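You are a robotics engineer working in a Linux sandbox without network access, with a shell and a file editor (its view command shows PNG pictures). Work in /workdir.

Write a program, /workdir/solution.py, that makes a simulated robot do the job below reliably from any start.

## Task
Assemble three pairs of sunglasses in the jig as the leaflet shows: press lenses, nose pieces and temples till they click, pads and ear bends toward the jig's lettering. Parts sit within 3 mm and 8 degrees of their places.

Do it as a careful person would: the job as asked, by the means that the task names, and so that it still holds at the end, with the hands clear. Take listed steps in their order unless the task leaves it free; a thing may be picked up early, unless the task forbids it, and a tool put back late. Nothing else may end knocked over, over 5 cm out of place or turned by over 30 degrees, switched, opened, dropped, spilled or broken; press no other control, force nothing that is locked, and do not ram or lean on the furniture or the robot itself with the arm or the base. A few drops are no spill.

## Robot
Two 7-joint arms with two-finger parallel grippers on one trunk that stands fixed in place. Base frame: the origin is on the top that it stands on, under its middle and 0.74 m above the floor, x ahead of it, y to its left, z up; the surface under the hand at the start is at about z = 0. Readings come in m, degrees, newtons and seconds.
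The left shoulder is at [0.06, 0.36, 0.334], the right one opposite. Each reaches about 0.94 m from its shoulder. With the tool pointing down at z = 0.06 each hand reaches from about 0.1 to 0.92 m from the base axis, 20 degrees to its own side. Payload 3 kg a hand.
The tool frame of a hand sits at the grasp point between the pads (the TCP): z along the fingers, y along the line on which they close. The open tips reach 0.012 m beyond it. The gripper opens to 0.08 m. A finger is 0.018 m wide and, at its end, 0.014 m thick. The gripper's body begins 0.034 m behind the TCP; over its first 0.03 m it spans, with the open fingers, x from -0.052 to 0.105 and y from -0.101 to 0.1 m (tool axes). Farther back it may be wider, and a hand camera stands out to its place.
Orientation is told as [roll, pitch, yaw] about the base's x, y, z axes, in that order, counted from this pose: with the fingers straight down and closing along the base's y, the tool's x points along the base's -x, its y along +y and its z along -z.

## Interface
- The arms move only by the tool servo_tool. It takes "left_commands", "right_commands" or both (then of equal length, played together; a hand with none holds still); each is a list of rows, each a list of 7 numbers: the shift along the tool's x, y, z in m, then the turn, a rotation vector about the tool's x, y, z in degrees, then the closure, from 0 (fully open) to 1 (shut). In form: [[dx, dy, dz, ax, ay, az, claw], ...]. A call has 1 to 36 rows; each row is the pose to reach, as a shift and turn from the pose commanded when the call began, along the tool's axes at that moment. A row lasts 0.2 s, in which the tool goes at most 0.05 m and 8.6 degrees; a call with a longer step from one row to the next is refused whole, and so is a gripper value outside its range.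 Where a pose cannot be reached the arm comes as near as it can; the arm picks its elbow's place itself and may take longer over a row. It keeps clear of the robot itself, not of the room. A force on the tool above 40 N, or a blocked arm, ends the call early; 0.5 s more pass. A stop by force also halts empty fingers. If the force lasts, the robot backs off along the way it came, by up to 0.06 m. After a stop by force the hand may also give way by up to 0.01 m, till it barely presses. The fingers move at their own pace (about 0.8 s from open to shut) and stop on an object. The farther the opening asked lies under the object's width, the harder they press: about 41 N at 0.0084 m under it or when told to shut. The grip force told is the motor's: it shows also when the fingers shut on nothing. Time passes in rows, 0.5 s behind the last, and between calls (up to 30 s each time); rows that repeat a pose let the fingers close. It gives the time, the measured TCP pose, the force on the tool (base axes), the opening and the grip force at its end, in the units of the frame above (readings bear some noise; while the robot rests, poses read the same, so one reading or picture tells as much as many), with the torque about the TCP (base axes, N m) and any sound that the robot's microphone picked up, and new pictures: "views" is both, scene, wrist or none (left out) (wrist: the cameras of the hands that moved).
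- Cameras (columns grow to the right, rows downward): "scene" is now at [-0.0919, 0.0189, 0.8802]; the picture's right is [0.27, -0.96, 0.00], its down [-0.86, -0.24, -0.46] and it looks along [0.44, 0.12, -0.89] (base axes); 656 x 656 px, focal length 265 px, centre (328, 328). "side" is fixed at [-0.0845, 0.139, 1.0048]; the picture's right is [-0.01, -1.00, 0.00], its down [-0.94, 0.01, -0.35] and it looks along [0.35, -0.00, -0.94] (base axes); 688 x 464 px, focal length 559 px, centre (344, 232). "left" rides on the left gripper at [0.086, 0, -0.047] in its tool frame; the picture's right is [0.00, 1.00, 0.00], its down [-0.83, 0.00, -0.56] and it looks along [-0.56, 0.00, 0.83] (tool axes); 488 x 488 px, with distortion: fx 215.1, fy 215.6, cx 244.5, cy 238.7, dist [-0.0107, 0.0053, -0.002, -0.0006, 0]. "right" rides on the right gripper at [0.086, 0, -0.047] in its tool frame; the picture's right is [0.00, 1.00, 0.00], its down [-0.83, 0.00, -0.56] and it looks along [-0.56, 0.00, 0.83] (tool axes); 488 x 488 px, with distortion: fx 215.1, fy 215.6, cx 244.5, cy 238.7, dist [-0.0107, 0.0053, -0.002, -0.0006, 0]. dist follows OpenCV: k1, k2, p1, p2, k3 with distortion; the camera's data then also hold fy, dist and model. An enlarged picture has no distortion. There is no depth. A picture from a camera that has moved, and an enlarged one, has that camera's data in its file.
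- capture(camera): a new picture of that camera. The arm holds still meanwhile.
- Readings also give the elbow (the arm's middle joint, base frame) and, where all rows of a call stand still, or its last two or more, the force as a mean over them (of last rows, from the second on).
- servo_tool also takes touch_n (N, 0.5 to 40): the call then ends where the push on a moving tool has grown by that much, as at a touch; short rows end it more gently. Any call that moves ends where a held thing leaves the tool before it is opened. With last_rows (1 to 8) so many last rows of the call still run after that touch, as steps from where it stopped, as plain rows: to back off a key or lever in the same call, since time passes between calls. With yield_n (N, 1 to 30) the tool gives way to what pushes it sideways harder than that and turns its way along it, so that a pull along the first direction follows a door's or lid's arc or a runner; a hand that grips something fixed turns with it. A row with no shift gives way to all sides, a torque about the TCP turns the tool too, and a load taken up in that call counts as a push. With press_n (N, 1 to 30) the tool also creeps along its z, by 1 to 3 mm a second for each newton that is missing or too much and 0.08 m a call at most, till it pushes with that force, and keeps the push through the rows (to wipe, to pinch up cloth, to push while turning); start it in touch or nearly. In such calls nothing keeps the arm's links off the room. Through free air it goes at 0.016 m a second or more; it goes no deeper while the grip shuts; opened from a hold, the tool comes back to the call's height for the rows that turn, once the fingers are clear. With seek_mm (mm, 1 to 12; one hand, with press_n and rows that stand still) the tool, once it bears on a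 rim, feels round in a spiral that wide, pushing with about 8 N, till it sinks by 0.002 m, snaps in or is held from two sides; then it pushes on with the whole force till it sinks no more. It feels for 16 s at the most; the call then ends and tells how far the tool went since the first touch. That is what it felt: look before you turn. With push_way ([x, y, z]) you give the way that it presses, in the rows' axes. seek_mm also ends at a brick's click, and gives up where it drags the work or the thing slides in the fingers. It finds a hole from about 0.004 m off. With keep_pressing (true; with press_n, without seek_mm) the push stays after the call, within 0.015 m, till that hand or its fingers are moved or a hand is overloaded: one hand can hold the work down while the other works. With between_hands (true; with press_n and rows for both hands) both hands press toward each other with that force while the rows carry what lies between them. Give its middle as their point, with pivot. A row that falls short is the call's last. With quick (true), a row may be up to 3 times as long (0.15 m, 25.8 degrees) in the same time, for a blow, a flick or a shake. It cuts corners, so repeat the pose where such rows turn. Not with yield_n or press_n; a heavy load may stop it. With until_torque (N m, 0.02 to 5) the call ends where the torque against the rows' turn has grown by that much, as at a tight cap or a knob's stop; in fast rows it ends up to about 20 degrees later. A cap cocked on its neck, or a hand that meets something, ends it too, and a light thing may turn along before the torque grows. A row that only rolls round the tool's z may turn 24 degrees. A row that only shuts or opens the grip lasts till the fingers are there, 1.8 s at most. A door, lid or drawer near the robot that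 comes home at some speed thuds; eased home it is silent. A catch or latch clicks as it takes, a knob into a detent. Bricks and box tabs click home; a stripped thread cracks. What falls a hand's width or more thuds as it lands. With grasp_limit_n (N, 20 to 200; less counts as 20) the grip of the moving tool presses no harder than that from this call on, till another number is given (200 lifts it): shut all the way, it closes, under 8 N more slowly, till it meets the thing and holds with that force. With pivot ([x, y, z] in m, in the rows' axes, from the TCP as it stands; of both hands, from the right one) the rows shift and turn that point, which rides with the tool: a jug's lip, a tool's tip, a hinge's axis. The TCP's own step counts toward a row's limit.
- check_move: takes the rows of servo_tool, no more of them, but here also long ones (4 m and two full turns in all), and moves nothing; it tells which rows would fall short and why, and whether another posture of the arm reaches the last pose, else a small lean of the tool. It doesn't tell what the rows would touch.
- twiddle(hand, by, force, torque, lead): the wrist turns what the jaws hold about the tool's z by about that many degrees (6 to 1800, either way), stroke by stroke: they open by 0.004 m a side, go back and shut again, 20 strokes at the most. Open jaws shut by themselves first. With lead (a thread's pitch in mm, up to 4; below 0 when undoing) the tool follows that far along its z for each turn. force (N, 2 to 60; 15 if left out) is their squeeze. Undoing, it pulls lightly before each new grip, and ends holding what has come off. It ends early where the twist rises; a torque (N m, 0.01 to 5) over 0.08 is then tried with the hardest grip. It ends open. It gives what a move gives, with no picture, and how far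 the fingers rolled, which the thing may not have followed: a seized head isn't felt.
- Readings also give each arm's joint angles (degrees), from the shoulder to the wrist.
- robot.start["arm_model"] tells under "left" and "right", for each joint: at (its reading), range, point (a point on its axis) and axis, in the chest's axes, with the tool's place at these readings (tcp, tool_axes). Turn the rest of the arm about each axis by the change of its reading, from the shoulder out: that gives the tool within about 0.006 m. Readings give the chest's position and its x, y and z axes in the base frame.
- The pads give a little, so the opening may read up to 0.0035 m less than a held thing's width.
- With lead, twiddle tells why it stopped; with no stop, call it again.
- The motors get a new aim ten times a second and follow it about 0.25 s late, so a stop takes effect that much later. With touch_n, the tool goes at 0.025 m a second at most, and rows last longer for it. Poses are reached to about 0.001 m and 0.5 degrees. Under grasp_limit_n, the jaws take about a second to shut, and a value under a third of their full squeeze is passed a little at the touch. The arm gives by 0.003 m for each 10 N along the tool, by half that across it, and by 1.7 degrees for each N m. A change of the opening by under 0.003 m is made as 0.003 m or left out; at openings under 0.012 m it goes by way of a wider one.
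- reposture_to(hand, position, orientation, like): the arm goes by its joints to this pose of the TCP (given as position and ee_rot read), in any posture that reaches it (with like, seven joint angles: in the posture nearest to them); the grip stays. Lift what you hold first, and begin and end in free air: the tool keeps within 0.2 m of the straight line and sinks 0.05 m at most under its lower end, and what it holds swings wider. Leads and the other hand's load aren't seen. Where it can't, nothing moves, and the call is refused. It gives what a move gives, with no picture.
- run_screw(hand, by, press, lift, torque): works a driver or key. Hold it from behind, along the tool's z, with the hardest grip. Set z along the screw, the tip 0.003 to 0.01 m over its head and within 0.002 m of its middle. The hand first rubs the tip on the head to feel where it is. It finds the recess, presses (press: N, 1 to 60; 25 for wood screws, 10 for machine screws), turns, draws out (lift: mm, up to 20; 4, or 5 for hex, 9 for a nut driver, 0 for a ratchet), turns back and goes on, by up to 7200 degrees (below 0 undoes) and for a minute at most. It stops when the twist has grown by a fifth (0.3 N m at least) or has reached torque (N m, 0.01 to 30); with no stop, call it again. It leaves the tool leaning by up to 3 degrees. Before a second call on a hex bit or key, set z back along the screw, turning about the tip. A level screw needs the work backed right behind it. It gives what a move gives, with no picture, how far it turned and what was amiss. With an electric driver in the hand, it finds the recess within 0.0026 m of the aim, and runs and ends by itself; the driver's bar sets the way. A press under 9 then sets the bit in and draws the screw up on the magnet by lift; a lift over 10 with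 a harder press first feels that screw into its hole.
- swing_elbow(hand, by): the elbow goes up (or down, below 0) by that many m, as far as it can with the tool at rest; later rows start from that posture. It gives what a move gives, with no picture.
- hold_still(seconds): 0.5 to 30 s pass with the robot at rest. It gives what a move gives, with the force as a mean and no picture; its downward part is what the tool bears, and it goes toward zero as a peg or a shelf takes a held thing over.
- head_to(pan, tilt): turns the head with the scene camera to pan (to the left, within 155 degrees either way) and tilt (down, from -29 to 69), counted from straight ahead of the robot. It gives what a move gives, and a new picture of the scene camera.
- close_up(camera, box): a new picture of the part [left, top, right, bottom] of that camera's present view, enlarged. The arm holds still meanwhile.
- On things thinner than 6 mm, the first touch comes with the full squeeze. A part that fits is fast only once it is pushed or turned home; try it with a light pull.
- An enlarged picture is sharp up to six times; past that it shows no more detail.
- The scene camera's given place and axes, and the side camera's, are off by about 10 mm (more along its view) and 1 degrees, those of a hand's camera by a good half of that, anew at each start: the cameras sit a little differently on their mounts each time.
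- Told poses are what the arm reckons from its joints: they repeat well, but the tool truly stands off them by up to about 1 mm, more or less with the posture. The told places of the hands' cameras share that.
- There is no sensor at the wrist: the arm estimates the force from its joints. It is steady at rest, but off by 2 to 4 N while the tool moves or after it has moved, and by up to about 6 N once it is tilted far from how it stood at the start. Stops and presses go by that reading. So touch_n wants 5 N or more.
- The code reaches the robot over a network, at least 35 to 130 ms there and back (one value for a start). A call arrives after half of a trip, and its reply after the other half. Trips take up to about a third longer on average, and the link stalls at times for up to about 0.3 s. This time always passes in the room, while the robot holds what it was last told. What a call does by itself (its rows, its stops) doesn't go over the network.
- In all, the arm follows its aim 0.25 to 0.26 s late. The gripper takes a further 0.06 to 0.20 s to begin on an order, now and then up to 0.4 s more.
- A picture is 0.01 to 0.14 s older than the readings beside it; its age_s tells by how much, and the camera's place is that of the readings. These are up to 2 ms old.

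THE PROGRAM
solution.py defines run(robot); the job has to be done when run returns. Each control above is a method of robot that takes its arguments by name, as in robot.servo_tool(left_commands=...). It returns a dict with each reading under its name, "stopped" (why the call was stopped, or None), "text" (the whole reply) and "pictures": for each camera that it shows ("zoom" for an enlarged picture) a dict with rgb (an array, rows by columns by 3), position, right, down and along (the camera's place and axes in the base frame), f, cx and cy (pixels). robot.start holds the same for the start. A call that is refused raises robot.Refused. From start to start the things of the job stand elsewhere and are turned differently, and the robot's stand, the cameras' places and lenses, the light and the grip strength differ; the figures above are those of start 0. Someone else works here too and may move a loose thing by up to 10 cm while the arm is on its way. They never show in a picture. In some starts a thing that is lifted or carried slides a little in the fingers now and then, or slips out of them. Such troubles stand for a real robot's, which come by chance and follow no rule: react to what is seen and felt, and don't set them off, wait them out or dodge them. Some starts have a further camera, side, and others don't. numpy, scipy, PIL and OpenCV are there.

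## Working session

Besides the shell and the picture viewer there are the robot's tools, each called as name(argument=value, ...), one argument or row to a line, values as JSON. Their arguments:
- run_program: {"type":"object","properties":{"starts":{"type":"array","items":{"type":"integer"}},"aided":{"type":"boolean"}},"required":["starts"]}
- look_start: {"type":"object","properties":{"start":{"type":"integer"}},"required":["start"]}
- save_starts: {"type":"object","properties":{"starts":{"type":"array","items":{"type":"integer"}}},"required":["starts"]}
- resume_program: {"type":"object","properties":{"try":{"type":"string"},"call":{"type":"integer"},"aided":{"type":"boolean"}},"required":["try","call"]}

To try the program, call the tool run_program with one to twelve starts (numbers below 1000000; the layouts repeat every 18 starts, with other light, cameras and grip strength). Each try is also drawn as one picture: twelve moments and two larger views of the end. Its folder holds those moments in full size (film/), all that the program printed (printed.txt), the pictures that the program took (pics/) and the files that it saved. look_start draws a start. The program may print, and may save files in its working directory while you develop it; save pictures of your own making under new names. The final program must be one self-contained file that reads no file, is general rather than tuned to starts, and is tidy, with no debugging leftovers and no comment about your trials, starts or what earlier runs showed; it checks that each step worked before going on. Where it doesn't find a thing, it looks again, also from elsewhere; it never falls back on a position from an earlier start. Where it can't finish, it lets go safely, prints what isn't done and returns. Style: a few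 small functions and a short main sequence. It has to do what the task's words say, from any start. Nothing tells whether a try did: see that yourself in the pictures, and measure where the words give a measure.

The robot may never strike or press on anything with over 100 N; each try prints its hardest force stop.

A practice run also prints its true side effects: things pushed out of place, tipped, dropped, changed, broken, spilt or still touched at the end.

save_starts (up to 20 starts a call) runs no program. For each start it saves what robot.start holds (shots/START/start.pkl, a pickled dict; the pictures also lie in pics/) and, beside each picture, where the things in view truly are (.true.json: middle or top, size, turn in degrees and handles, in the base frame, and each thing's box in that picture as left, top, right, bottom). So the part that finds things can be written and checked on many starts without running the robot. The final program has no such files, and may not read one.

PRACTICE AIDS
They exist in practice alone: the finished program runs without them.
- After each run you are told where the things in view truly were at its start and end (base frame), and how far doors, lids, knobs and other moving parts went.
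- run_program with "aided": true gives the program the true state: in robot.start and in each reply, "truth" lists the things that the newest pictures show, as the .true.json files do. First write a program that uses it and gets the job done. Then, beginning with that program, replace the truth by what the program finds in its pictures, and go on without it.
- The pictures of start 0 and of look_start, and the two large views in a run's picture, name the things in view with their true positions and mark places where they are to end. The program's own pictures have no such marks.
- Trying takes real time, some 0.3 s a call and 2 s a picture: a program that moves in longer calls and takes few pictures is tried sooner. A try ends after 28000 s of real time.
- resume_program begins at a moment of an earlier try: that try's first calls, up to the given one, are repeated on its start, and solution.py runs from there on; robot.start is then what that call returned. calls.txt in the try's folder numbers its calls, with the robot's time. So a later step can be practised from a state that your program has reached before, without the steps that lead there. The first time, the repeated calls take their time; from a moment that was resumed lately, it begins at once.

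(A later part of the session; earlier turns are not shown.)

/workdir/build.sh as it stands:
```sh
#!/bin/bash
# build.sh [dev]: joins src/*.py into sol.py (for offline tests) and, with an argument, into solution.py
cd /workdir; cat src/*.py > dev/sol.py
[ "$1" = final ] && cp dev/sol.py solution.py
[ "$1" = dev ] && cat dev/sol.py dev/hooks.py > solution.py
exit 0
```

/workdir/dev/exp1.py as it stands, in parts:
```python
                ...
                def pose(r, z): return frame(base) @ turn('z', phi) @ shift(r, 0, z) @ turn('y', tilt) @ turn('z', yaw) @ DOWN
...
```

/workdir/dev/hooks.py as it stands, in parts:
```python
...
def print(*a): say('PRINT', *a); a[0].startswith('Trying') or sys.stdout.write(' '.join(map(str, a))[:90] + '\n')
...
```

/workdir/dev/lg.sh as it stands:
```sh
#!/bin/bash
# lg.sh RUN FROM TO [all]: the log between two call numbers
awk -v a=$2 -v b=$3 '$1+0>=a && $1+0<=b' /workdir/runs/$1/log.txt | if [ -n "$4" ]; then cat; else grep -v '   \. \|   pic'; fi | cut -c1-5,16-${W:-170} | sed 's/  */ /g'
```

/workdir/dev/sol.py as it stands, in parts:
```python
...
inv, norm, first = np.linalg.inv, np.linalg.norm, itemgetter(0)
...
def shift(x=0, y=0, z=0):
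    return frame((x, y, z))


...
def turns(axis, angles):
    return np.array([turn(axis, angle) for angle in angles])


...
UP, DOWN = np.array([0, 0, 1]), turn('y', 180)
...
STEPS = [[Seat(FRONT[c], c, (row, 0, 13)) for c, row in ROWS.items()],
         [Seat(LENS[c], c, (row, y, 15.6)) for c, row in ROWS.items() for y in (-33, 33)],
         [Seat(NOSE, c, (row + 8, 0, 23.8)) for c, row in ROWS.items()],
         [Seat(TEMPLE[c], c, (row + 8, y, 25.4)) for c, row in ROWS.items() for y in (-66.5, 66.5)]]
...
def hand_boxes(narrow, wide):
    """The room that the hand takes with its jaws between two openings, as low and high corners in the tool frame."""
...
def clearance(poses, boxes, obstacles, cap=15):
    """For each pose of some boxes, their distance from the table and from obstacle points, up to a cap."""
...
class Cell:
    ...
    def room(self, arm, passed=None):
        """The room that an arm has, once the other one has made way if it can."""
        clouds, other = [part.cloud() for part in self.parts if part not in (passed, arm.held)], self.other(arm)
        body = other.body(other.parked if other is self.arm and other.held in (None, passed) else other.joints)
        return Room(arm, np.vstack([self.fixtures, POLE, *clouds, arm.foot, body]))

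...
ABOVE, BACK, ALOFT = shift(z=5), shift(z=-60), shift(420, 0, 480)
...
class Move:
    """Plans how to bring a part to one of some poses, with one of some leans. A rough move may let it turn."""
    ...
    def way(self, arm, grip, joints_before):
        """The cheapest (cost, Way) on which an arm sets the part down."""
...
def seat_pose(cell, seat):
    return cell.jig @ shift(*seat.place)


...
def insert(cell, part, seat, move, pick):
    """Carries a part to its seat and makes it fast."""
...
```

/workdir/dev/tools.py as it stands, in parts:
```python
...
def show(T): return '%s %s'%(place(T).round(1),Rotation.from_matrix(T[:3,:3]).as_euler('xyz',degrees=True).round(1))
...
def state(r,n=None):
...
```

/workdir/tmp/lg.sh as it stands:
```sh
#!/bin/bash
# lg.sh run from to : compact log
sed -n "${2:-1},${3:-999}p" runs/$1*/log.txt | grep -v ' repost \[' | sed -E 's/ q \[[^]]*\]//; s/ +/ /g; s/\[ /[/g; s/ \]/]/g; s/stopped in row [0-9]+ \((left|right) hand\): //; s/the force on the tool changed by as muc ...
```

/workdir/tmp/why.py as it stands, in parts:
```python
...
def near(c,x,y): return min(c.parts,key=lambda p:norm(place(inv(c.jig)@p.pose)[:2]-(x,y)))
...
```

```bash
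cd /workdir && W=200 dev/lg.sh 033_start47 274 305 all | head -60; echo ...; W=200 dev/lg.sh 033_start47 513 550 all | grep -v 'pic\|bow\|fit' | head -60
```

```text
 274 pic 77 l
 274 sight black front [76, 77] 0.42 0.42 0.42 0.42 0.42 0.31 0.30 0.30 0.29 0.29 [71.9 0.5 13.6][-0. 0. 0.] TRUE d[-0. 0.2 0.9] tilt 0
 274 DONE black front [72. 0. 13.][0. 0. 0.]
 274 WORK blue lens cream (-72, -33, 15.6)
 275 . repos l [ 365.1 -214.9 152.1] [ 0 0 -90] F [ 1 -1 0] w0.0 q[ 60 30 3 104 -2 46 -27] 
 276 pic 78 l
 277 . repos l [ 378.9 -202.7 138.3] [ 0 0 -135] F [ 1 -1 1] w0.0 q[ 57 31 4 105 -3 44 -73] 
 278 . repos l [ 391.5 -188.5 126.5] [ 0 0 -180] F [-1 0 0] w0.0 q[ 56 31 4 107 -2 42 -120] 
 279 pic 79 l
 279 sight blue lens [78, 79] 0.81 0.80 0.80 0.80 0.80 0.80 0.80 0.80 0.80 0.79 0.79 0.79 0.79 0.30 0.26 0.23 0.22 0.16 0.15 0.14 0.14 0.13 [ 0.5 -159.9 24.4][-0.8 0.8 0.5] TRUE d[ 
 279 plan blue lens left cost 0.0 open 46 pick [ 0.6 -159.7 35.4][ -0.8 -0.8 -89.5]
 280 . repos l [ 377.7 -190.2 99.9] [ 0 0 -135] F [0 0 1] w0.0 q[ 57 33 3 108 -2 39 -74] 
 281 . repos l [ 365.7 -190.4 75. ] [ -1 -1 -90] F [0 1 2] w0.0 q[ 60 35 0 109 1 35 -30] 
 282 . servo l [ 365.8 -190.4 75. ] [ -1 -1 -90] F [0 1 2] w46.2 
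 283 pic 80 l
 283 fit blue lens [80] [ 0. -160.1 24.6][-0.7 0.6 0.6] d [-0.4 -0.3 0.7 0.1 -0.2 0.1] sup 0.95
 284 . servo l [ 365.8 -190.4 75. ] [ -1 -1 -90] F [0 1 2] w46.2 
 285 . servo l {'touch_n': 8} [ 365.4 -191.2 53.6] [ -1 -1 -90] F [ 0 -1 0] w46.2 
 286 . servo l {'touch_n': 6} [ 364.7 -190.6 35.7] [ -1 -1 -90] F [ 0 -1 -1] w46.2 
 287 . servo l {'grasp_limit_n': 22} [ 364.7 -190.6 35.7] [ -1 -1 -90] F [ 0 -1 -1] w32.9 
 288 . servo l [ 364.8 -190.7 75.1] [ -1 -1 -90] F [0 2 2] w32.9 
 288 PRINT Trying again: a blue lens cannot be set down as it is held.
 289 . servo l [ 365.4 -190.8 94.6] [ -1 -1 -90] F [ 2 0 -1] w32.9 
 289 put [-165. -20.3 17.9][ 0. -0. -90.] goal [-165. -20. 1.9][0. 0. 0.]
 290 . repos l [200.5 -50.7 57.4] [ 0 0 -90] F [0 0 0] w32.9 q[ 50 17 17 148 -18 16 -6] 
 291 pic 81 l
 291 fit JIG [81] [ 0.1 -1.5 0.3][-0. 0. 0.1] d [ 0.1 -1.5 0.3 -0. 0. 0.1] sup 0.28
 292 pic 82 l
 292 fit blue lens [82] [-164.8 -19.9 46.5][ 0.5 -0. 0.6] d [-0.2 0.2 0.2 0.5 -0.1 0.6] sup 0.91
 292 fit blue lens [82] [-164.7 -19.5 46.9][0.8 0.3 1.1] d [-0.2 0.6 0.5 0.8 0.3 1.1] sup 0.89
 292 HOLD blue lens [-0.1 0.2 0.2 0.1 -0.5 0.6]
 293 . servo l [200.5 -52.9 57.3] [ 0 0 -90] F [0 1 0] w32.9 
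 294 . servo l {'touch_n': 8} [200.2 -52.8 29. ] [ 0 0 -90] F [ 1 -1 0] w32.9 
 295 . servo l {'touch_n': 6} [200.6 -52.5 13.4] [ 0 0 -90] F [-1 0 2] w32.9 STOP l changed by as much as was asked; the commanded pose now lies on the row's line, as far along a
 295 GAP blue lens 0.3
 296 . servo l [200.6 -52.4 13.2] [ 0 0 -90] F [-1 0 2] w32.9 
 297 . servo l [200.6 -52.4 13.2] [ 0 0 -90] F [0 0 2] w46.0 
 298 . servo l [200.8 -52.7 58. ] [ 0 0 -90] F [ 0 1 -1] w46.0 
 299 . servo l [200.8 -52.7 57.8] [ 0 0 -90] F [ 0 1 -1] w0.0 
 299 WORK blue lens cream (-72, -33, 15.6)
 300 . repos l [226.3 -52.5 133.6] [0 0 0] F [0 0 2] w0.0 q[ 66 4 2 148 0 28 69] 
 301 pic 83 l
 302 . repos l [294.9 -52.7 96.3] [ 0 34 0] F [0 0 1] w0.0 q[ 47 22 5 126 30 57 30] 
 303 pic 84 l
 303 sight blue lens [83, 84] 0.83 0.83 0.83 0.83 0.83 0.83 0.83 0.83 0.82 0.82 0.82 0.82 0.82 0.82 0.29 0.24 0.23 0.22 0.19 0.19 0.18 0.13 [-164.6 -22.1 3. ][ -0. 0.1 178.8] TRUE 
 303 plan blue lens left cost 0.0 open 46 pick [-164.6 -22.1 13.3][ 0.1 0. -91.2]
 304 . repos l [271.8 -37. 60.2] [ -2 15 -43] F [ 0 0 -1] w0.0 q[ 48 20 12 137 4 37 13] 
 305 . repos l [199.9 -52.2 53.2] [ 0 0 -92] F [ 1 -1 1] w0.0 q[ 52 18 16 148 -20 15 -6] 
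...
 513 . servo l [437.1 3.1 74.6] [ 0 0 -90] F [-1 1 1] w0.0 
 513 PRESSED green lens True
 513 DONE green lens [72. 33. 15.6][0. 0. 0.]
 513 WORK blue lens cream (-72, 33, 15.6)
 514 . repos l [332.4 -38.2 107.2] [ 0 0 -45] F [1 1 1] w0.0 q[ 56 13 0 141 0 26 11] 
 515 . repos l [225.9 -50.8 133.5] [0 0 0] F [1 0 0] w0.0 q[ 68 4 0 149 0 27 68] 
 517 . repos l [295.6 -51.4 96.8] [ 0 34 0] F [0 1 2] w0.0 q[ 49 22 3 126 30 58 30] 
 518 sight blue lens [117, 118] 0.82 0.82 0.82 0.82 0.82 0.82 0.82 0.82 0.81 0.81 0.81 0.81 0.81 0.80 0.24 0.20 0.19 0.18 0.18 0.17 0.15 0.12 [-165.5 -20.3 3.1][ 0.1 -0.1 -0.3] TRUE d
 519 . repos l [271.2 -34.6 60.7] [ -2 15 -43] F [0 0 0] w0.0 q[ 49 20 10 137 5 36 13] 
 520 . repos l [199.1 -51.3 53.3] [ 0 0 -91] F [1 1 0] w0.0 q[ 52 18 16 148 -20 15 -4] 
 521 . servo l [199.1 -51.1 53.1] [ 0 0 -90] F [ 0 1 -1] w46.5 
 523 . servo l [199.2 -49.9 53. ] [ 0 0 -90] F [0 0 0] w46.5 
 524 . servo l {'touch_n': 8} [199.5 -50.2 31. ] [ 0 0 -90] F [2 1 0] w46.5 
 525 . servo l {'touch_n': 6} [200. -50. 13.3] [ 0 0 -90] F [0 1 2] w46.5 
 526 . servo l {'grasp_limit_n': 22} [199.9 -49.9 13.2] [ 0 0 -90] F [0 1 2] w32.9 
 527 . servo l [199.7 -49.8 53.5] [ 0 0 -90] F [0 1 2] w32.9 
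 528 . repos l [ 389. -137.9 171.5] [ -2 0 -92] F [-1 2 -1] w32.9 q[ 44 21 12 116 -4 45 -33] 
 529 . repos l [ 502. -153.4 354.3] [ -9 -12 -104] F [0 1 1] w32.9 q[ 41 24 5 83 13 75 -62] 
 530 . repos l [ 514.6 -108.1 563.1] [ 0 -29 -135] F [0 1 2] w32.9 q[ 34 27 3 50 28 105 -91] 
 531 . servo l [ 514.2 -109.3 563.5] [ 0 -20 -135] F [0 1 1] w32.9 
 533 . servo l [ 514.3 -109. 563.3] [ 0 -23 -135] F [1 2 0] w32.9 
 535 . servo l [ 514.9 -108.3 563.4] [ 0 -26 -135] F [-1 2 0] w32.9 
 537 . servo l [ 515.1 -108. 563.6] [ 0 -29 -135] F [0 0 0] w32.9 
 539 . servo l [ 515.3 -107.8 563.1] [ 0 -32 -135] F [ 1 0 -1] w32.9 
 541 . servo l [ 515.2 -107.7 562.1] [ 0 -35 -135] F [2 1 0] w32.9 
 543 . servo l [ 516.1 -107.6 561.7] [ 0 -38 -135] F [0 2 1] w32.9 
 544 ASIDE side same
 544 PRINT Trying again: a blue lens cannot be set down as it is held.
 545 . servo l [ 516.1 -107.6 581.5] [ 0 -38 -135] F [1 1 1] w32.9 
 545 put [-165. -20.1 17.4][ 0. -0. 90.] goal [-165. -20. 1.9][ 0. 0. 180.]
 546 . repos l [ 498. -163.6 364.4] [ 9 -21 -164] F [2 1 1] w32.9 q[ 38 25 8 81 19 77 -122] 
 547 . repos l [ 383.4 -145.2 176.6] [ 3 -4 150] F [0 0 2] w32.9 q[ 41 22 16 114 -2 47 -152] 
 548 . repos l [199.6 -50.2 57.8] [ 0 0 90] F [0 1 2] w32.9 q[ 52 17 16 149 -17 16 -186] 
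 550 HOLD blue lens [-1.1 0.9 -0.1 -0. -0.2 0.2]
```

```bash
cd /workdir && ./build.sh dev && cat > tmp/w1.py <<'E'
import sys; sys.path.insert(0,'/workdir/tmp')
from why import *
c=state('033_start47',274)
for p in c.parts: print(p.kind.name,show(inv(c.jig)@p.pose),bool(p.seat))
p=near(c,0,-160); seat=STEPS[1][0]; goal=seat_pose(c,seat)
for a in c.arms: a.width=30
m=Move(c,p,goal[None],turns('x',p.kind.leans))
for a in c.arms:
  for g in p.kind.grips:
    if g.cost<1.2:
        r=[]
        for dx,dz in((0,0),(0,.5),(0,-.5),(.9,0),(-.9,0)):
            gg=g._replace(pose=g.pose@shift(dx,0,dz)); o=m.way(a,gg,a.joints); r.append(o and round(o[0],1))
        print(a.name,round(g.cost,2),show(g.pose@DOWN),r, clearance((ABOVE@goal@g.pose)[None],hand_boxes(g.width,g.opening),m.room(a).points,4).round(2))
E
python tmp/w1.py
```

```text
red temple [-100.   335.    12.6] [  0.1  -3.  -90.3] False
red temple [-60.1 335.5  12.8] [  0.1  -3.  -90.4] False
black temple [-20.1 335.3  12.5] [  0.1  -2.8 -90.1] False
black temple [ 20.4 335.2  12.8] [  0.2  -3.  -89.7] False
cream temple [ 59.6 334.8  12.8] [ -0.1  -3.1 -90. ] False
cream temple [ 99.6 335.   12.9] [ -0.   -3.1 -90.2] False
nose piece [ -84.8 -392.8    8.2] [  3.3  -4.1 159.6] False
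nose piece [-204.8 -256.4    4.8] [ -0.7   0.2 177.2] False
blue lens [   0.7 -158.8   21.3] [ 1.1 -1.  -0.2] False
blue lens [  -9.8 -240.4   22.2] [ 41.  -40.8 -16.5] False
green lens [ -66.4 -238.3   17.8] [0.1 0.4 5.1] False
green lens [ -72.2 -158.1   17.8] [1.3 1.4 0.1] False
brown lens [  63.6 -162.7   22.4] [-1.3  0.6 -0.3] False
brown lens [  73.9 -238.8   20.8] [-3.3  0.3 -1.1] False
nose piece [-161.3   64.1    4.9] [ 0.   0.1 45.2] False
red front [ 0.  0. 13.] [0. 0. 0.] True
black front [72.  0. 13.] [0. 0. 0.] True
cream front [-72.   0.  13.] [0. 0. 0.] True
left 1.0 [-0.  -1.9 12.7] [  0. -40.  90.] [None, None, None, None, None] [-18.35]
left 1.0 [-0.  -1.9 12.7] [  0.  40. -90.] [np.float64(2.7), np.float64(2.8), np.float64(2.5), np.float64(2.3), np.float64(2.8)] [0.97]
left 0.75 [-0.  -1.5 12.6] [  0. -30.  90.] [None, None, None, None, None] [-6.4]
left 0.75 [-0.  -1.5 12.6] [ -0.  30. -90.] [np.float64(2.3), np.float64(2.6), np.float64(2.1), np.float64(2.1), np.float64(2.5)] [0.75]
left 0.5 [-0.  -1.  12.7] [  0. -20.  90.] [np.float64(2.5), np.float64(2.8), np.float64(2.4), np.float64(2.7), np.float64(2.5)] [0.87]
left 0.5 [-0.  -1.  12.7] [  0.  20. -90.] [np.float64(1.9), np.float64(2.1), np.float64(1.7), np.float64(1.8), np.float64(2.1)] [0.87]
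left 0.25 [-0.  -0.5 12.3] [  0. -10.  90.] [np.float64(2.3), np.float64(2.5), np.float64(2.1), np.float64(2.3), np.float64(2.2)] [0.7]
left 0.25 [-0.  -0.5 12.3] [  0.  10. -90.] [np.float64(1.5), np.float64(1.7), np.float64(1.3), np.float64(1.4), np.float64(1.5)] [0.7]
left 0.0 [-0.  -0.  11.5] [ 0. -0. 90.] [np.float64(2.2), None, np.float64(1.9), np.float64(2.2), np.float64(2.2)] [0.7]
left 0.0 [ 0.   0.  11.5] [  0.  -0. -90.] [np.float64(1.0), None, np.float64(0.7), np.float64(1.0), np.float64(1.0)] [0.7]
left 0.25 [ 0.   0.5 12.3] [ 0. 10. 90.] [np.float64(3.2), np.float64(3.4), np.float64(3.0), np.float64(3.1), np.float64(3.2)] [0.7]
left 0.25 [ 0.   0.5 12.3] [  0. -10. -90.] [np.float64(1.7), np.float64(1.9), np.float64(1.5), np.float64(1.7), np.float64(1.6)] [0.7]
left 0.5 [ 0.   1.  12.7] [ 0. 20. 90.] [np.float64(3.0), np.float64(3.2), np.float64(2.8), np.float64(2.9), np.float64(3.2)] [0.87]
left 0.5 [ 0.   1.  12.7] [  0. -20. -90.] [np.float64(2.2), np.float64(2.5), np.float64(2.1), np.float64(2.4), np.float64(2.2)] [0.87]
left 0.75 [ 0.   1.5 12.6] [-0. 30. 90.] [np.float64(3.7), np.float64(3.9), np.float64(3.4), np.float64(3.4), np.float64(3.9)] [0.75]
left 0.75 [ 0.   1.5 12.6] [  0. -30. -90.] [None, None, None, None, None] [-2.71]
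left 1.0 [ 0.   1.9 12.7] [-0. 40. 90.] [np.float64(4.1), np.float64(4.3), np.float64(3.9), np.float64(3.8), np.float64(4.3)] [0.97]
left 1.0 [ 0.   1.9 12.7] [  0. -40. -90.] [None, None, None, None, None] [-17.88]
right 1.0 [-0.  -1.9 12.7] [  0. -40.  90.] [None, None, None, None, None] [-18.35]
right 1.0 [-0.  -1.9 12.7] [  0.  40. -90.] [np.float64(4.0), np.float64(4.2), np.float64(3.8), np.float64(3.7), np.float64(4.2)] [0.97]
right 0.75 [-0.  -1.5 12.6] [  0. -30.  90.] [None, None, None, None, None] [-6.4]
right 0.75 [-0.  -1.5 12.6] [ -0.  30. -90.] [np.float64(3.7), np.float64(3.9), np.float64(3.5), np.float64(3.4), np.float64(3.9)] [0.75]
right 0.5 [-0.  -1.  12.7] [  0. -20.  90.] [np.float64(3.1), np.float64(3.4), np.float64(3.0), np.float64(3.3), np.float64(3.1)] [0.87]
right 0.5 [-0.  -1.  12.7] [  0.  20. -90.] [np.float64(3.1), np.float64(3.3), np.float64(2.9), np.float64(3.0), np.float64(3.3)] [0.87]
right 0.25 [-0.  -0.5 12.3] [  0. -10.  90.] [np.float64(2.5), np.float64(2.7), np.float64(2.2), np.float64(2.5), np.float64(2.4)] [0.7]
right 0.25 [-0.  -0.5 12.3] [  0.  10. -90.] [np.float64(2.5), np.float64(2.7), np.float64(2.2), np.float64(2.4), np.float64(2.5)] [0.7]
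right 0.0 [-0.  -0.  11.5] [ 0. -0. 90.] [np.float64(1.4), None, np.float64(1.1), np.float64(1.4), np.float64(1.4)] [0.7]
right 0.0 [ 0.   0.  11.5] [  0.  -0. -90.] [np.float64(3.1), None, np.float64(2.8), np.float64(3.1), np.float64(3.1)] [0.7]
right 0.25 [ 0.   0.5 12.3] [ 0. 10. 90.] [np.float64(1.8), np.float64(2.0), np.float64(1.6), np.float64(1.7), np.float64(1.8)] [0.7]
right 0.25 [ 0.   0.5 12.3] [  0. -10. -90.] [np.float64(2.9), np.float64(3.2), np.float64(2.7), np.float64(3.0), np.float64(2.9)] [0.7]
right 0.5 [ 0.   1.  12.7] [ 0. 20. 90.] [np.float64(2.1), np.float64(2.3), np.float64(1.9), np.float64(2.0), np.float64(2.3)] [0.87]
right 0.5 [ 0.   1.  12.7] [  0. -20. -90.] [np.float64(3.0), np.float64(3.2), np.float64(2.8), np.float64(3.1), np.float64(2.9)] [0.87]
right 0.75 [ 0.   1.5 12.6] [-0. 30. 90.] [np.float64(2.5), np.float64(2.8), np.float64(2.3), np.float64(2.3), np.float64(2.7)] [0.75]
right 0.75 [ 0.   1.5 12.6] [  0. -30. -90.] [None, None, None, None, None] [-2.71]
right 1.0 [ 0.   1.9 12.7] [-0. 40. 90.] [np.float64(2.8), np.float64(3.0), np.float64(2.6), np.float64(2.5), np.float64(2.9)] [0.97]
right 1.0 [ 0.   1.9 12.7] [  0. -40. -90.] [None, None, None, None, None] [-17.88]
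```

```bash
cd /workdir && W=210 dev/lg.sh 033_start47 593 625 all | grep -v 'pic\|bow\|fit' | head -50; echo ...;  W=210 dev/lg.sh 033_start47 771 851 | grep -v 'pic\|bow' | head -60
```

```text
 593 . servo l [293.6 2.7 72.6] [ 0 0 -90] F [0 1 3] w0.0 
 593 PRESSED blue lens True
 593 DONE blue lens [-72. 33. 15.6][0. 0. 0.]
 593 WORK nose piece cream (-64, 0, 23.8)
 594 . repos l [ 362.9 -187.2 87.2] [ -6 2 -21] F [0 2 1] w0.0 q[ 57 33 3 112 8 34 33] 
 595 . repos l [ 367.5 -341.8 108.5] [ 0 17 45] F [1 2 2] w0.0 q[62 52 2 74 19 50 96] 
 597 . repos l [ 314.4 -355. 99.5] [-2 34 64] F [1 0 1] w0.0 q[61 47 10 90 44 24 94] 
 598 . repos l [ 284.7 -283.5 70.2] [ 0 34 90] F [3 3 1] w0.0 q[ 60 42 18 107 68 -1 92] 
 599 sight nose piece [134, 135] 0.37 0.37 0.37 0.37 0.36 0.36 0.36 0.32 0.32 0.32 0.32 0.21 0.21 0.20 0.20 0.19 0.18 0.16 0.16 0.14 0.14 0.12 0.12 0.11 0.08 0.07 [ -84.5 -393.6 6.4][ 0.2 1. 
 600 . repos l [ 473.4 -224. 352.5] [-31 31 33] F [0 1 0] w0.0 q[ 39 18 13 102 45 39 61] 
 601 . repos l [526.2 52.1 564.1] [-24 3 6] F [3 2 1] w0.0 q[23 -7 3 97 23 79 31] 
 602 . repos l [349.6 360. 700.1] [0 0 0] F [0 0 0] w0.0 q[ 0 -31 0 92 0 119 0] 
 603 . repos r [ 456.7 -502.9 642.2] [-41 -7 0] F [-2 -3 0] w0.0 q[-13 -29 8 111 -36 87 -4] 
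 604 . repos r [ 534.1 -549.2 568.5] [-73 14 24] F [ 0 -4 -1] w0.0 q[-26 -27 15 131 -73 54 -9] 
 605 . repos r [ 522.3 -496.7 365.9] [-55 48 74] F [-2 -4 1] w0.0 q[ -42 -28 25 150 -109 18 -12] 
 606 . repos r [ 287.4 -424. 160.4] [ 0 21 143] F [-2 0 2] w0.0 q[ -56 -28 33 170 -143 -16 -21] 
 607 . repos r [ 288.3 -424.5 146.1] [ 0 21 143] F [-4 0 1] w0.0 q[ -55 -24 32 171 -142 -12 -22] 
 608 . servo r [ 288.3 -424.5 146.1] [ 0 21 143] F [-5 0 1] w26.0 
 610 . servo r [ 288.3 -424.5 146.1] [ 0 21 143] F [-4 0 1] w26.0 
 611 . servo r {'touch_n': 8} [ 287.8 -424.4 37. ] [ 0 21 142] F [-2 0 1] w26.0 
 612 . servo r {'touch_n': 6} [ 287.8 -424.2 18.7] [ 0 21 142] F [-2 -1 0] w26.0 
 613 . servo r {'grasp_limit_n': 22} [ 287.7 -424.2 18.7] [ 0 21 142] F [-2 -1 0] w18.9 
 614 . servo r [ 286.8 -423.8 146.4] [ 0 21 142] F [-3 1 0] w18.9 
 614 put [-71.8 -1.8 42.4][ -0. 20. -17.6] goal [-64. -0. 23.8][-0. 0. 0.]
 615 . repos r [ 286.6 -423.5 160.2] [ 0 21 142] F [-3 0 -2] w18.9 q[ -55 -28 32 170 -143 -17 -21] 
 616 REFUSED reposture_to it found no way there; nothing moved {'position': array([ 0.4, -0.3, 0.2]), 'like': array([-28.8, -17.3, 24.1, 164.8, -98.9, -3. , -5.9])}
 617 . repos r [ 287.6 -424.1 160. ] [ 0 21 143] F [-1 -2 0] w18.9 q[ -56 -28 33 170 -143 -16 -20] 
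 618 REFUSED reposture_to it found no way there; nothing moved {'position': array([ 0.4, -0.3, 0.2]), 'like': array([ -29. , -18. , 24.9, 164.3, -100.2, -3.8, -3.8])}
 619 . repos r [ 287.5 -424. 160. ] [ 0 21 143] F [-1 -2 0] w18.9 q[ -56 -28 33 170 -143 -16 -20] 
 620 REFUSED reposture_to it found no way there; nothing moved {'position': array([ 0.4, -0.3, 0.2]), 'like': array([ -29. , -18. , 24.9, 164.3, -100.2, -3.8, -3.8])}
 620 PRINT Trying again: the right arm found no way.
 621 . servo r [ 287.4 -424.2 179.9] [ 0 21 143] F [-3 1 0] w18.9 
 621 put [-162.3 -18.2 23.4][ 0. 20. 162.4] goal [-170.1 -20. 4.8][ 0. 0. 180.]
 622 . repos r [ 367.3 -252.3 175.8] [-17 23 147] F [-2 -1 3] w18.9 q[ -18 -19 24 165 -120 -8 -21] 
 623 . repos r [ 322.8 -104.3 136. ] [-16 19 152] F [-3 0 2] w18.9 q[ 23 -6 13 163 -90 8 -31] 
 624 . repos r [202.5 -48.4 63.9] [ 0 20 162] F [-2 -1 0] w18.9 q[ 63 7 2 160 -64 23 -36] 
...
 771 WORK nose piece black (80, 0, 23.8)
 776 sight nose piece [156, 157] 0.38 0.37 0.37 0.37 0.37 0.37 0.37 0.37 0.37 0.37 0.37 0.37 0.36 0.26 0.19 0.17 0.17 0.15 0.14 0.13 0.12 0.12 0.10 0.08 0.06 0.02 [-204.1 -256.4 7.4][ 0.1 -0.2
 776 plan nose piece None
 776 ASIDE nose piece
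 780 fit nose piece [158] [-204.6 -256.6 7.3][ 0. -0.4 177.4] d [ 0.5 0.3 -0.1 -0. -0.2 0.3] sup 0.62
 785 put [-158.2 53. 22.6][ 0.2 45.8 -52. ] goal [-168.6 63.6 4.8][ 0. 0. 135.]
 788 fit JIG [159] [ 0. -0.1 0.1][ 0. 0. -0.2] d [ 0. -0.1 0.1 0. 0. -0.2] sup 0.56
 791 GAP nose piece 2.3
 795 WORK nose piece black (80, 0, 23.8)
 814 sight nose piece [167] 0.49 0.49 0.45 0.45 0.44 0.43 0.43 0.42 0.41 0.40 0.37 0.37 0.31 0.29 0.27 0.23 0.23 0.21 0.18 0.18 0.18 0.17 0.17 0.15 0.13 0.13 0.11 0.11 0.11 0.11 0.09 0.09 0.09 0.07
 814 SEARCHED missing []
 819 sight nose piece [168, 169] 0.49 0.48 0.48 0.48 0.48 0.48 0.48 0.47 0.44 0.43 0.35 0.31 0.29 0.26 0.25 0.25 0.22 0.21 0.19 0.17 0.17 0.16 0.14 0.12 0.10 0.09 [ 8.1 -0.4 23.5][ 0.4 -0.2 -0.4] T
 819 PRINT Trying again: a nose piece is no longer where it was.
 822 sight nose piece [170] 0.53 0.50 0.49 0.48 0.46 0.46 0.46 0.46 0.45 0.45 0.43 0.43 0.42 0.32 0.30 0.25 0.23 0.22 0.22 0.20 0.18 0.18 0.18 0.16 0.15 0.14 0.13 0.12 0.12 0.11 0.11 0.11 0.10 0.07
 822 SEARCHED missing []
 822 WORK nose piece black (80, 0, 23.8)
 827 sight nose piece [171, 172] 0.43 0.42 0.41 0.40 0.29 0.29 0.29 0.28 0.28 0.27 0.27 0.27 0.26 0.21 0.21 0.21 0.19 0.17 0.16 0.15 0.14 0.13 0.12 0.10 0.06 0.05 [-64.5 0.5 24.5][ 0.9 0.5 -1.9
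 827 PRINT Trying again: a nose piece is no longer where it was.
 830 sight nose piece [173] 0.50 0.48 0.46 0.46 0.45 0.45 0.45 0.44 0.43 0.43 0.42 0.29 0.25 0.24 0.22 0.21 0.20 0.20 0.19 0.17 0.17 0.17 0.16 0.14 0.14 0.13 0.12 0.11 0.09 0.09 0.09 0.08 0.08 0.08
 835 sight nose piece [174, 175] 0.42 0.41 0.41 0.37 0.34 0.29 0.29 0.29 0.28 0.28 0.28 0.26 0.25 0.22 0.22 0.21 0.18 0.16 0.15 0.15 0.14 0.13 0.11 0.08 0.05 0.05 [-64.6 0.4 24.3][ 0.8 -0. -2.1
 839 sight nose piece [176, 177] 0.47 0.47 0.46 0.46 0.46 0.46 0.46 0.46 0.46 0.45 0.44 0.27 0.26 0.24 0.23 0.23 0.21 0.21 0.18 0.17 0.16 0.15 0.15 0.12 0.08 0.08 [ 7.9 -0.3 24. ][ 0.5 0.3 -0.3] T
 844 sight nose piece [178, 179] 0.11 0.11 0.11 0.11 0.10 0.10 0.09 0.09 0.09 0.09 0.08 0.08 0.08 0.08 0.08 0.08 0.08 0.07 0.07 0.07 0.07 0.07 0.07 0.06 0.06 0.06 [ -8.7 -74.4 -0.2][-77.9 21. -8
 848 sight nose piece [180, 181] 0.12 0.12 0.11 0.11 0.10 0.10 0.09 0.09 0.09 0.09 0.09 0.09 0.08 0.08 0.08 0.08 0.08 0.08 0.07 0.07 0.07 0.07 0.06 0.06 0.05 0.05 [-81.5 -61.5 6.1][-93.7 15.6 8
 851 sight nose piece [182] 0.50 0.48 0.47 0.47 0.45 0.45 0.45 0.44 0.43 0.43 0.42 0.41 0.30 0.29 0.28 0.27 0.22 0.22 0.21 0.20 0.19 0.19 0.18 0.18 0.17 0.17 0.16 0.15 0.12 0.12 0.11 0.10 0.09 0.09
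 851 SEARCHED missing []
 851 WORK nose piece black (80, 0, 23.8)
```

```bash
cd /workdir && for d in runs/033_*; do grep -h -B1 -A1 REFUSED $d/log.txt | grep -v '^--' | sed 's/  */ /g' | sed "s/reposture_to it found no way there; nothing moved//; s/'position': array//; s/'like': array//" | cut -c1-150 | sed "s/^/${d: -2} /"; done | grep -v pic | head -90
```

```text
37  459 987 368 . repos r [ 145.2 -219.5 838.3] [-53 19 132] F [0 0 0] w0.0 q[ 94 -56 8 100 -47 106 -68] hardest press of base, trunk or arm so far: 45 N
37  460 987 368 REFUSED  {([-0.1, -0.4, 0.9]), ([ 55.3, -87.3, 12.6, 98.9, -21.6, 75.3, -127.2])}
37  461 995 368 . servo r [ -63.8 -427.2 925.8] [-104 52 115] F [ 1 -4 -4] w0.0 hardest press of base, trunk or arm so far: 45 N 
37  501 1068 372 . repos r [546.1 1.7 500. ] [-4 -2 44] F [-1 0 0] w0.0 q[27 7 12 86 -5 85 -5] hardest press of base, trunk or arm so far: 45 N 
37  502 1068 372 REFUSED  {([0.3, 0.4, 0.2]), ([ 65.2, 44.6, 11.5, 80.4, -8.8, 49.4, -12.1])}
37  503 1075 372 . servo r [265.4 364.5 159.6] [-1 -6 91] F [0 0 2] w0.0 hardest press of base, trunk or arm so far: 45 N 
37 1320 2535 681 . repos r [ 334.7 -212.5 548.7] [ 3 4 126] F [0 0 3] w0.0 q[ 46 -40 -9 122 -10 101 -88] hardest press of base, trunk or arm so far: 45 N
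37 1321 2535 681 REFUSED  {([ 0.1, -0.1, 0.7]), ([ 61.4, -62.5, -1.8, 121.5, 16. , 92.4, -110.3])}
37 1322 2542 681 . servo r [ 124.4 -148.1 689.8] [-33 -5 176] F [-1 -1 -2] w0.0 hardest press of base, trunk or arm so far: 45 N 
37 1427 2726 728 . repos r [ 238.3 -112.1 574.9] [ 7 0 104] F [1 2 1] w0.0 q[ 31 -38 12 116 10 108 -61] hardest press of base, trunk or arm so far: 45 N 
37 1428 2726 728 REFUSED  {([ 0.2, -0.1, 0.6]), ([ 39.6, -63.4, 16.8, 129.7, -2.5, 94.3, -133.1])}
37 1429 2733 728 . servo r [ 170.8 -149.4 602.1] [ -1 25 -178] F [ 1 -2 2] w0.0 hardest press of base, trunk or arm so far: 45 N 
37 1671 3147 838 . repos r [ 143. -133.7 656.7] [ 3 -2 124] F [1 0 1] w0.0 q[ 41 -44 10 106 11 119 -69] hardest press of base, trunk or arm so far: 45 N 
37 1672 3147 838 REFUSED  {([-0.2, -0.3, 0.7]), ([ 64.4, -78.3, 9.7, 118.5, 56.5, 106.1, -47.8])}
37 1673 3152 839 . repos r [ -4.3 -227.4 820. ] [-47 2 143] F [-1 -2 -1] w0.0 q[106 -52 18 93 -32 114 -44] hardest press of base, trunk or arm so far: 45
37 1892 3527 924 . repos r [ -21.1 -427.5 858.9] [ 14 -44 -20] F [2 0 2] w0.0 q[ 67 -48 34 60 -56 154 54] hardest press of base, trunk or arm so far: 45 
37 1893 3527 924 REFUSED  {([-0.3, -0.6, 0.6]), ([ 25. , -95. , -0.1, 42.7, -25.7, 140.7, 29.3])}
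37 1894 3534 924 . servo r [-342.3 -642. 635.4] [ 88 -40 -80] F [ 2 -3 -2] w0.0 hardest press of base, trunk or arm so far: 45 N 
37 1902 3554 926 . repos r [-103.9 -443.6 774.7] [-46 -31 105] F [-3 -2 -1] w0.0 q[ 48 -84 9 83 0 128 -38] hardest press of base, trunk or arm so far: 45
37 1903 3554 926 REFUSED  {([-0.3, -0.6, 0.6]), ([ 25. , -95. , -0.1, 42.7, -25.7, 140.7, 29.3])}
37 1904 3560 926 . servo r [-342.4 -642.9 635.9] [ 89 -40 -80] F [ 0 -4 -1] w0.0 hardest press of base, trunk or arm so far: 45 N 
37 2549 4730 1262 . repos l [350. 360. 699.9] [0 0 0] F [1 0 0] w0.0 q[ 0 -31 0 92 0 119 0] hardest press of base, trunk or arm so far: 45 N 
37 2550 4730 1264 REFUSED  {([ 0.1, -0.3, 0.6]), ([ 37.3, -74.5, 1. , 123.9, 17.1, 121.9, -31.9])}
37 2551 4740 1264 . servo r [ 71.5 -262.4 625. ] [ 5 -14 79] F [-1 0 0] w0.0 hardest press of base, trunk or arm so far: 45 N 
37 2880 5300 1401 . repos l [349.3 359.8 700.3] [0 0 0] F [-2 1 0] w0.0 q[ 0 -31 0 92 0 119 0] hardest press of base, trunk or arm so far: 45 N 
37 2881 5300 1405 REFUSED  {([ 0.1, -0.3, 0.7]), ([ 7.4, -69.9, -6.5, 115.6, 12.4, 121.4, -32.7])}
37 2882 5311 1405 . servo r [ 135.8 -340.6 672.1] [ 5 -20 44] F [-1 1 0] w0.0 hardest press of base, trunk or arm so far: 45 N 
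37 2891 5329 1407 . repos r [ 73.1 -222.6 634.8] [-17 -11 123] F [-2 2 0] w0.0 q[ 69 -73 5 126 3 107 -50] hardest press of base, trunk or arm so far: 45 
37 2892 5329 1407 REFUSED  {([ 0.1, -0.3, 0.6]), ([-10.6, -91.6, -0.1, 130.2, 10.5, 110.6, -48.6])}
37 2893 5336 1407 . servo r [ 102. -326.7 629. ] [-20 -25 49] F [1 0 1] w0.0 hardest press of base, trunk or arm so far: 45 N 
39  150 325 111 . repos r [169.4 167.4 96.5] [ 8 -1 53] F [-2 1 0] w0.0 q[ 66 21 12 132 7 24 17] 
39  151 325 111 REFUSED  {([0.2, 0.2, 0.1]), ([ 60.4, 34.4, 16.2, 115.5, 0.4, 37.8, 58.8])}
39  152 330 111 . servo r [173.2 193.1 70.8] [ 4 8 30] F [ 0 -1 -1] w0.0 right hand out of reach, approached as far as the arm can: row 21 (row 21: the a
39  157 341 111 . repos r [272.4 123.1 116.8] [ 4 4 72] F [-1 -1 -1] w0.0 q[ 53 19 12 128 0 38 -6] 
39  158 341 111 REFUSED  {([0.2, 0.2, 0.1]), ([ 60.4, 34.4, 16.2, 115.5, 0.4, 37.8, 58.8])}
39  159 348 111 . servo r [179. 204.2 56. ] [-1 11 16] F [ 0 0 -1] w0.0 
40  680 1331 340 . repos r [ 192. -295.8 824.6] [-13 -40 31] F [-2 1 1] w0.0 q[ 98 -53 4 91 -52 128 36] 
40  681 1331 340 REFUSED  {([ 0. , -0.4, 0.9]), ([ 53.9, -85.3, 8.1, 101.2, -19. , 84. , -2.4])}
40  682 1338 340 . servo r [ 5.2 -412.3 891.4] [-67 -73 102] F [ 3 0 -1] w0.0 
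40  687 1345 341 . repos r [ -80.9 -243.3 420. ] [ 0 34 135] F [0 0 2] w0.0 q[135 -45 2 144 2 116 2] 
40  688 1345 341 REFUSED  {([ 0. , -0.2, 0.7]), ([ 95.7, -65.2, 4.1, 122.3, -8.5, 99.9, 0.4])}
40  689 1352 341 . servo r [ 46.5 -174. 666.1] [-12 -23 97] F [0 1 0] w0.0 
40 1244 2570 957 . repos r [ -53.1 -235.8 434.7] [ -3 27 135] F [-1 0 -1] w0.0 q[132 -54 2 145 -2 115 -3] 
40 1245 2570 957 REFUSED  {([ 0. , -0.3, 0.5]), ([124.6, -72.7, -6. , 134.3, 7.6, 141.8, 25.5])}
40 1246 2576 957 . servo r [ 44.8 -347. 540.5] [ 2 26 104] F [0 1 0] w0.0 
41  436 822 167 . repos l [ 308.2 -331.9 118.7] [ 19 10 166] F [-1 -1 -2] w0.0 q[ 40 47 33 97 -43 25 -100] 
41  437 822 167 REFUSED  {([ 0.2, -0.3, 0.1]), ([ 32.2, 55.7, 41.7, 101.9, -59.6, 9.1, -171.3])}
41  438 827 167 . servo l [ 255. -339.2 99.4] [ 9 30 102] F [ 0 -3 -1] w0.0 left hand out of reach, approached as far as the arm can: row 24 (row 24: the
41  445 843 167 . repos l [ 336.1 -329.9 69.9] [ 14 13 157] F [0 0 0] w0.0 q[ 41 54 30 91 -44 26 -111] 
41  446 843 167 REFUSED  {([ 0.2, -0.3, 0.1]), ([ 34.3, 59.2, 38.9, 99.4, -63.2, 7.2, -168.8])}
41  447 848 167 . servo l [ 255.3 -339.6 64.7] [ 5 32 94] F [ 1 -1 -2] w0.0 left hand out of reach, approached as far as the arm can: row 26 (row 26: the
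41  453 862 167 . repos l [ 336.4 -329.6 69.6] [ 14 12 156] F [-1 -2 -1] w0.0 q[ 42 54 30 91 -44 27 -111] 
41  454 862 167 REFUSED  {([ 0.2, -0.3, 0.1]), ([ 34.3, 59.2, 38.9, 99.4, -63.2, 7.2, -168.8])}
41  455 868 167 . servo l [ 254.1 -339.6 64.4] [ 5 32 93] F [-1 -2 -2] w0.0 left hand out of reach, approached as far as the arm can: row 27 (row 27: the
41  456 870 167 WORK green lens black (72, 33, 15.6)
41  457 870 167 REFUSED  {([ 0.3, -0.3, 0.1]), ([ 31.9, 55.6, 42.2, 100.2, -60.1, 13.7, -160.1])}
41  458 872 167 . servo l [ 254.2 -339.2 84.4] [ 5 32 93] F [ 0 -2 0] w0.0 left hand out of reach, approached as far as the arm can: row 6 (row 6: the ar
42  202 432 142 . repos l [155.5 650.2 212.6] [ 9 15 16] F [ 0 -1 1] w79.7 q[-37 -34 -30 166 -41 56 -20] 
42  203 432 142 REFUSED  {([0.1, 0.7, 0.2]), ([-16.8, -50.2, -60.5, 170. , -78.6, 60.6, -30.8])}
42  204 434 142 . repos l [212.2 670.3 308.3] [33 13 14] F [-2 -2 1] w79.7 q[-34 -42 -16 163 -53 62 -8] 
42  470 915 204 . servo r [150. -90.3 52.8] [ 0 -1 172] F [ 2 0 -1] w43.5 
42  471 915 205 REFUSED  {([0.4, 0.2, 0.2]), ([ 79.1, 22.6, -24.6, 123.4, -96.6, 12.3, -0.2])}
42  472 918 205 . repos r [436.9 56.4 209.3] [-46 9 120] F [ 3 -2 1] w43.8 q[ 69 8 -23 134 -105 16 23] 
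47  615 1147 211 . repos r [ 286.6 -423.5 160.2] [ 0 21 142] F [-3 0 -2] w18.9 q[ -55 -28 32 170 -143 -17 -21] 
47  616 1147 211 REFUSED  {([ 0.4, -0.3, 0.2]), ([-28.8, -17.3, 24.1, 164.8, -98.9, -3. , -5.9])}
47  617 1148 211 . repos r [ 287.6 -424.1 160. ] [ 0 21 143] F [-1 -2 0] w18.9 q[ -56 -28 33 170 -143 -16 -20] 
47  618 1148 211 REFUSED  {([ 0.4, -0.3, 0.2]), ([ -29. , -18. , 24.9, 164.3, -100.2, -3.8, -3.8])}
47  619 1149 211 . repos r [ 287.5 -424. 160. ] [ 0 21 143] F [-1 -2 0] w18.9 q[ -56 -28 33 170 -143 -16 -20] 
47  620 1149 211 REFUSED  {([ 0.4, -0.3, 0.2]), ([ -29. , -18. , 24.9, 164.3, -100.2, -3.8, -3.8])}
47  620 1149 211 PRINT Trying again: the right arm found no way.
47  676 1253 224 . repos l [ 230.2 -222. 40.3] [-22 4 -39] F [2 1 0] w0.0 q[ 58 37 14 117 34 23 0] 
47  677 1253 224 REFUSED  {([ 0.2, -0.3, 0.1]), ([ 53.6, 42.9, 26.1, 113.7, 2.9, 10.3, -52. ])}
47  678 1259 224 . servo l [ 173.1 -283.7 51.7] [ -4 -23 -112] F [1 1 0] w0.0 left hand out of reach, approached as far as the arm can: row 29 (row 29: t
47  683 1269 224 . repos l [ 456.4 -166.7 276. ] [ 0 -12 -85] F [1 0 1] w0.0 q[ 34 18 19 106 1 47 -34] 
47  684 1269 224 REFUSED  {([ 0.2, -0.3, 0.1]), ([ 53.6, 42.9, 26.1, 113.7, 2.9, 10.3, -52. ])}
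47  685 1276 224 . servo l [ 178.5 -289.2 61.4] [ 0 -23 -119] F [2 1 0] w0.0 left hand out of reach, approached as far as the arm can: row 30 (row 30: th
47  690 1285 225 . repos l [ 456.2 -167. 276.2] [ 0 -11 -85] F [0 1 1] w0.0 q[ 34 18 20 106 0 47 -34] 
47  691 1285 225 REFUSED  {([ 0.2, -0.3, 0.1]), ([ 53.6, 42.9, 26.1, 113.7, 2.9, 10.3, -52. ])}
47  692 1292 225 . servo l [ 178.5 -289. 61.6] [ 0 -23 -119] F [ 0 -1 0] w0.0 left hand out of reach, approached as far as the arm can: row 30 (row 30: t
47  706 1321 231 . repos l [ 168.4 -289.3 99.7] [ 0 -24 -150] F [1 0 0] w0.0 q[ 37 46 43 108 -11 32 -73] 
47  707 1321 231 REFUSED  {([ 0.2, -0.3, 0.1]), ([ 39.1, 50.9, 39.9, 106.2, -12.8, 28.3, -72.7])}
47  708 1323 231 . servo l [ 167.6 -290.3 91.3] [ 0 -24 -150] F [1 0 1] w0.0 left hand out of reach, approached as far as the arm can: row 8 (row 8: the 
47  711 1330 232 . repos l [ 239.2 -275. 44.7] [-17 3 -74] F [ 1 1 -1] w0.0 q[52 47 22 97 1 43 -7] 
47  712 1330 232 REFUSED  {([ 0.2, -0.3, 0.1]), ([ 39.1, 50.9, 39.9, 106.2, -12.8, 28.3, -72.7])}
47  713 1336 232 . servo l [ 174.1 -287.1 51.5] [ -4 -23 -143] F [ 3 -1 1] w0.0 left hand out of reach, approached as far as the arm can: row 29 (row 29:
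47  716 1343 232 . repos l [ 238.5 -275.2 44.8] [-17 2 -74] F [-1 1 1] w0.0 q[52 47 22 97 2 42 -8] 
47  717 1343 232 REFUSED  {([ 0.2, -0.3, 0.1]), ([ 39.1, 50.9, 39.9, 106.2, -12.8, 28.3, -72.7])}
47  718 1350 232 . servo l [ 174. -287.1 51.1] [ -4 -23 -143] F [2 0 1] w0.0 left hand out of reach, approached as far as the arm can: row 29 (row 29: th
49  866 1590 242 . repos r [190.2 224.8 160.1] [ 0 -15 90] F [-1 -1 0] w21.8 q[ 77 18 1 127 9 20 -20] 
49  867 1590 242 REFUSED  {([0.2, 0.3, 0.2]), ([ 67. , 30.8, 9.6, 103.1, -6.8, 46.7, -55.1])}
```

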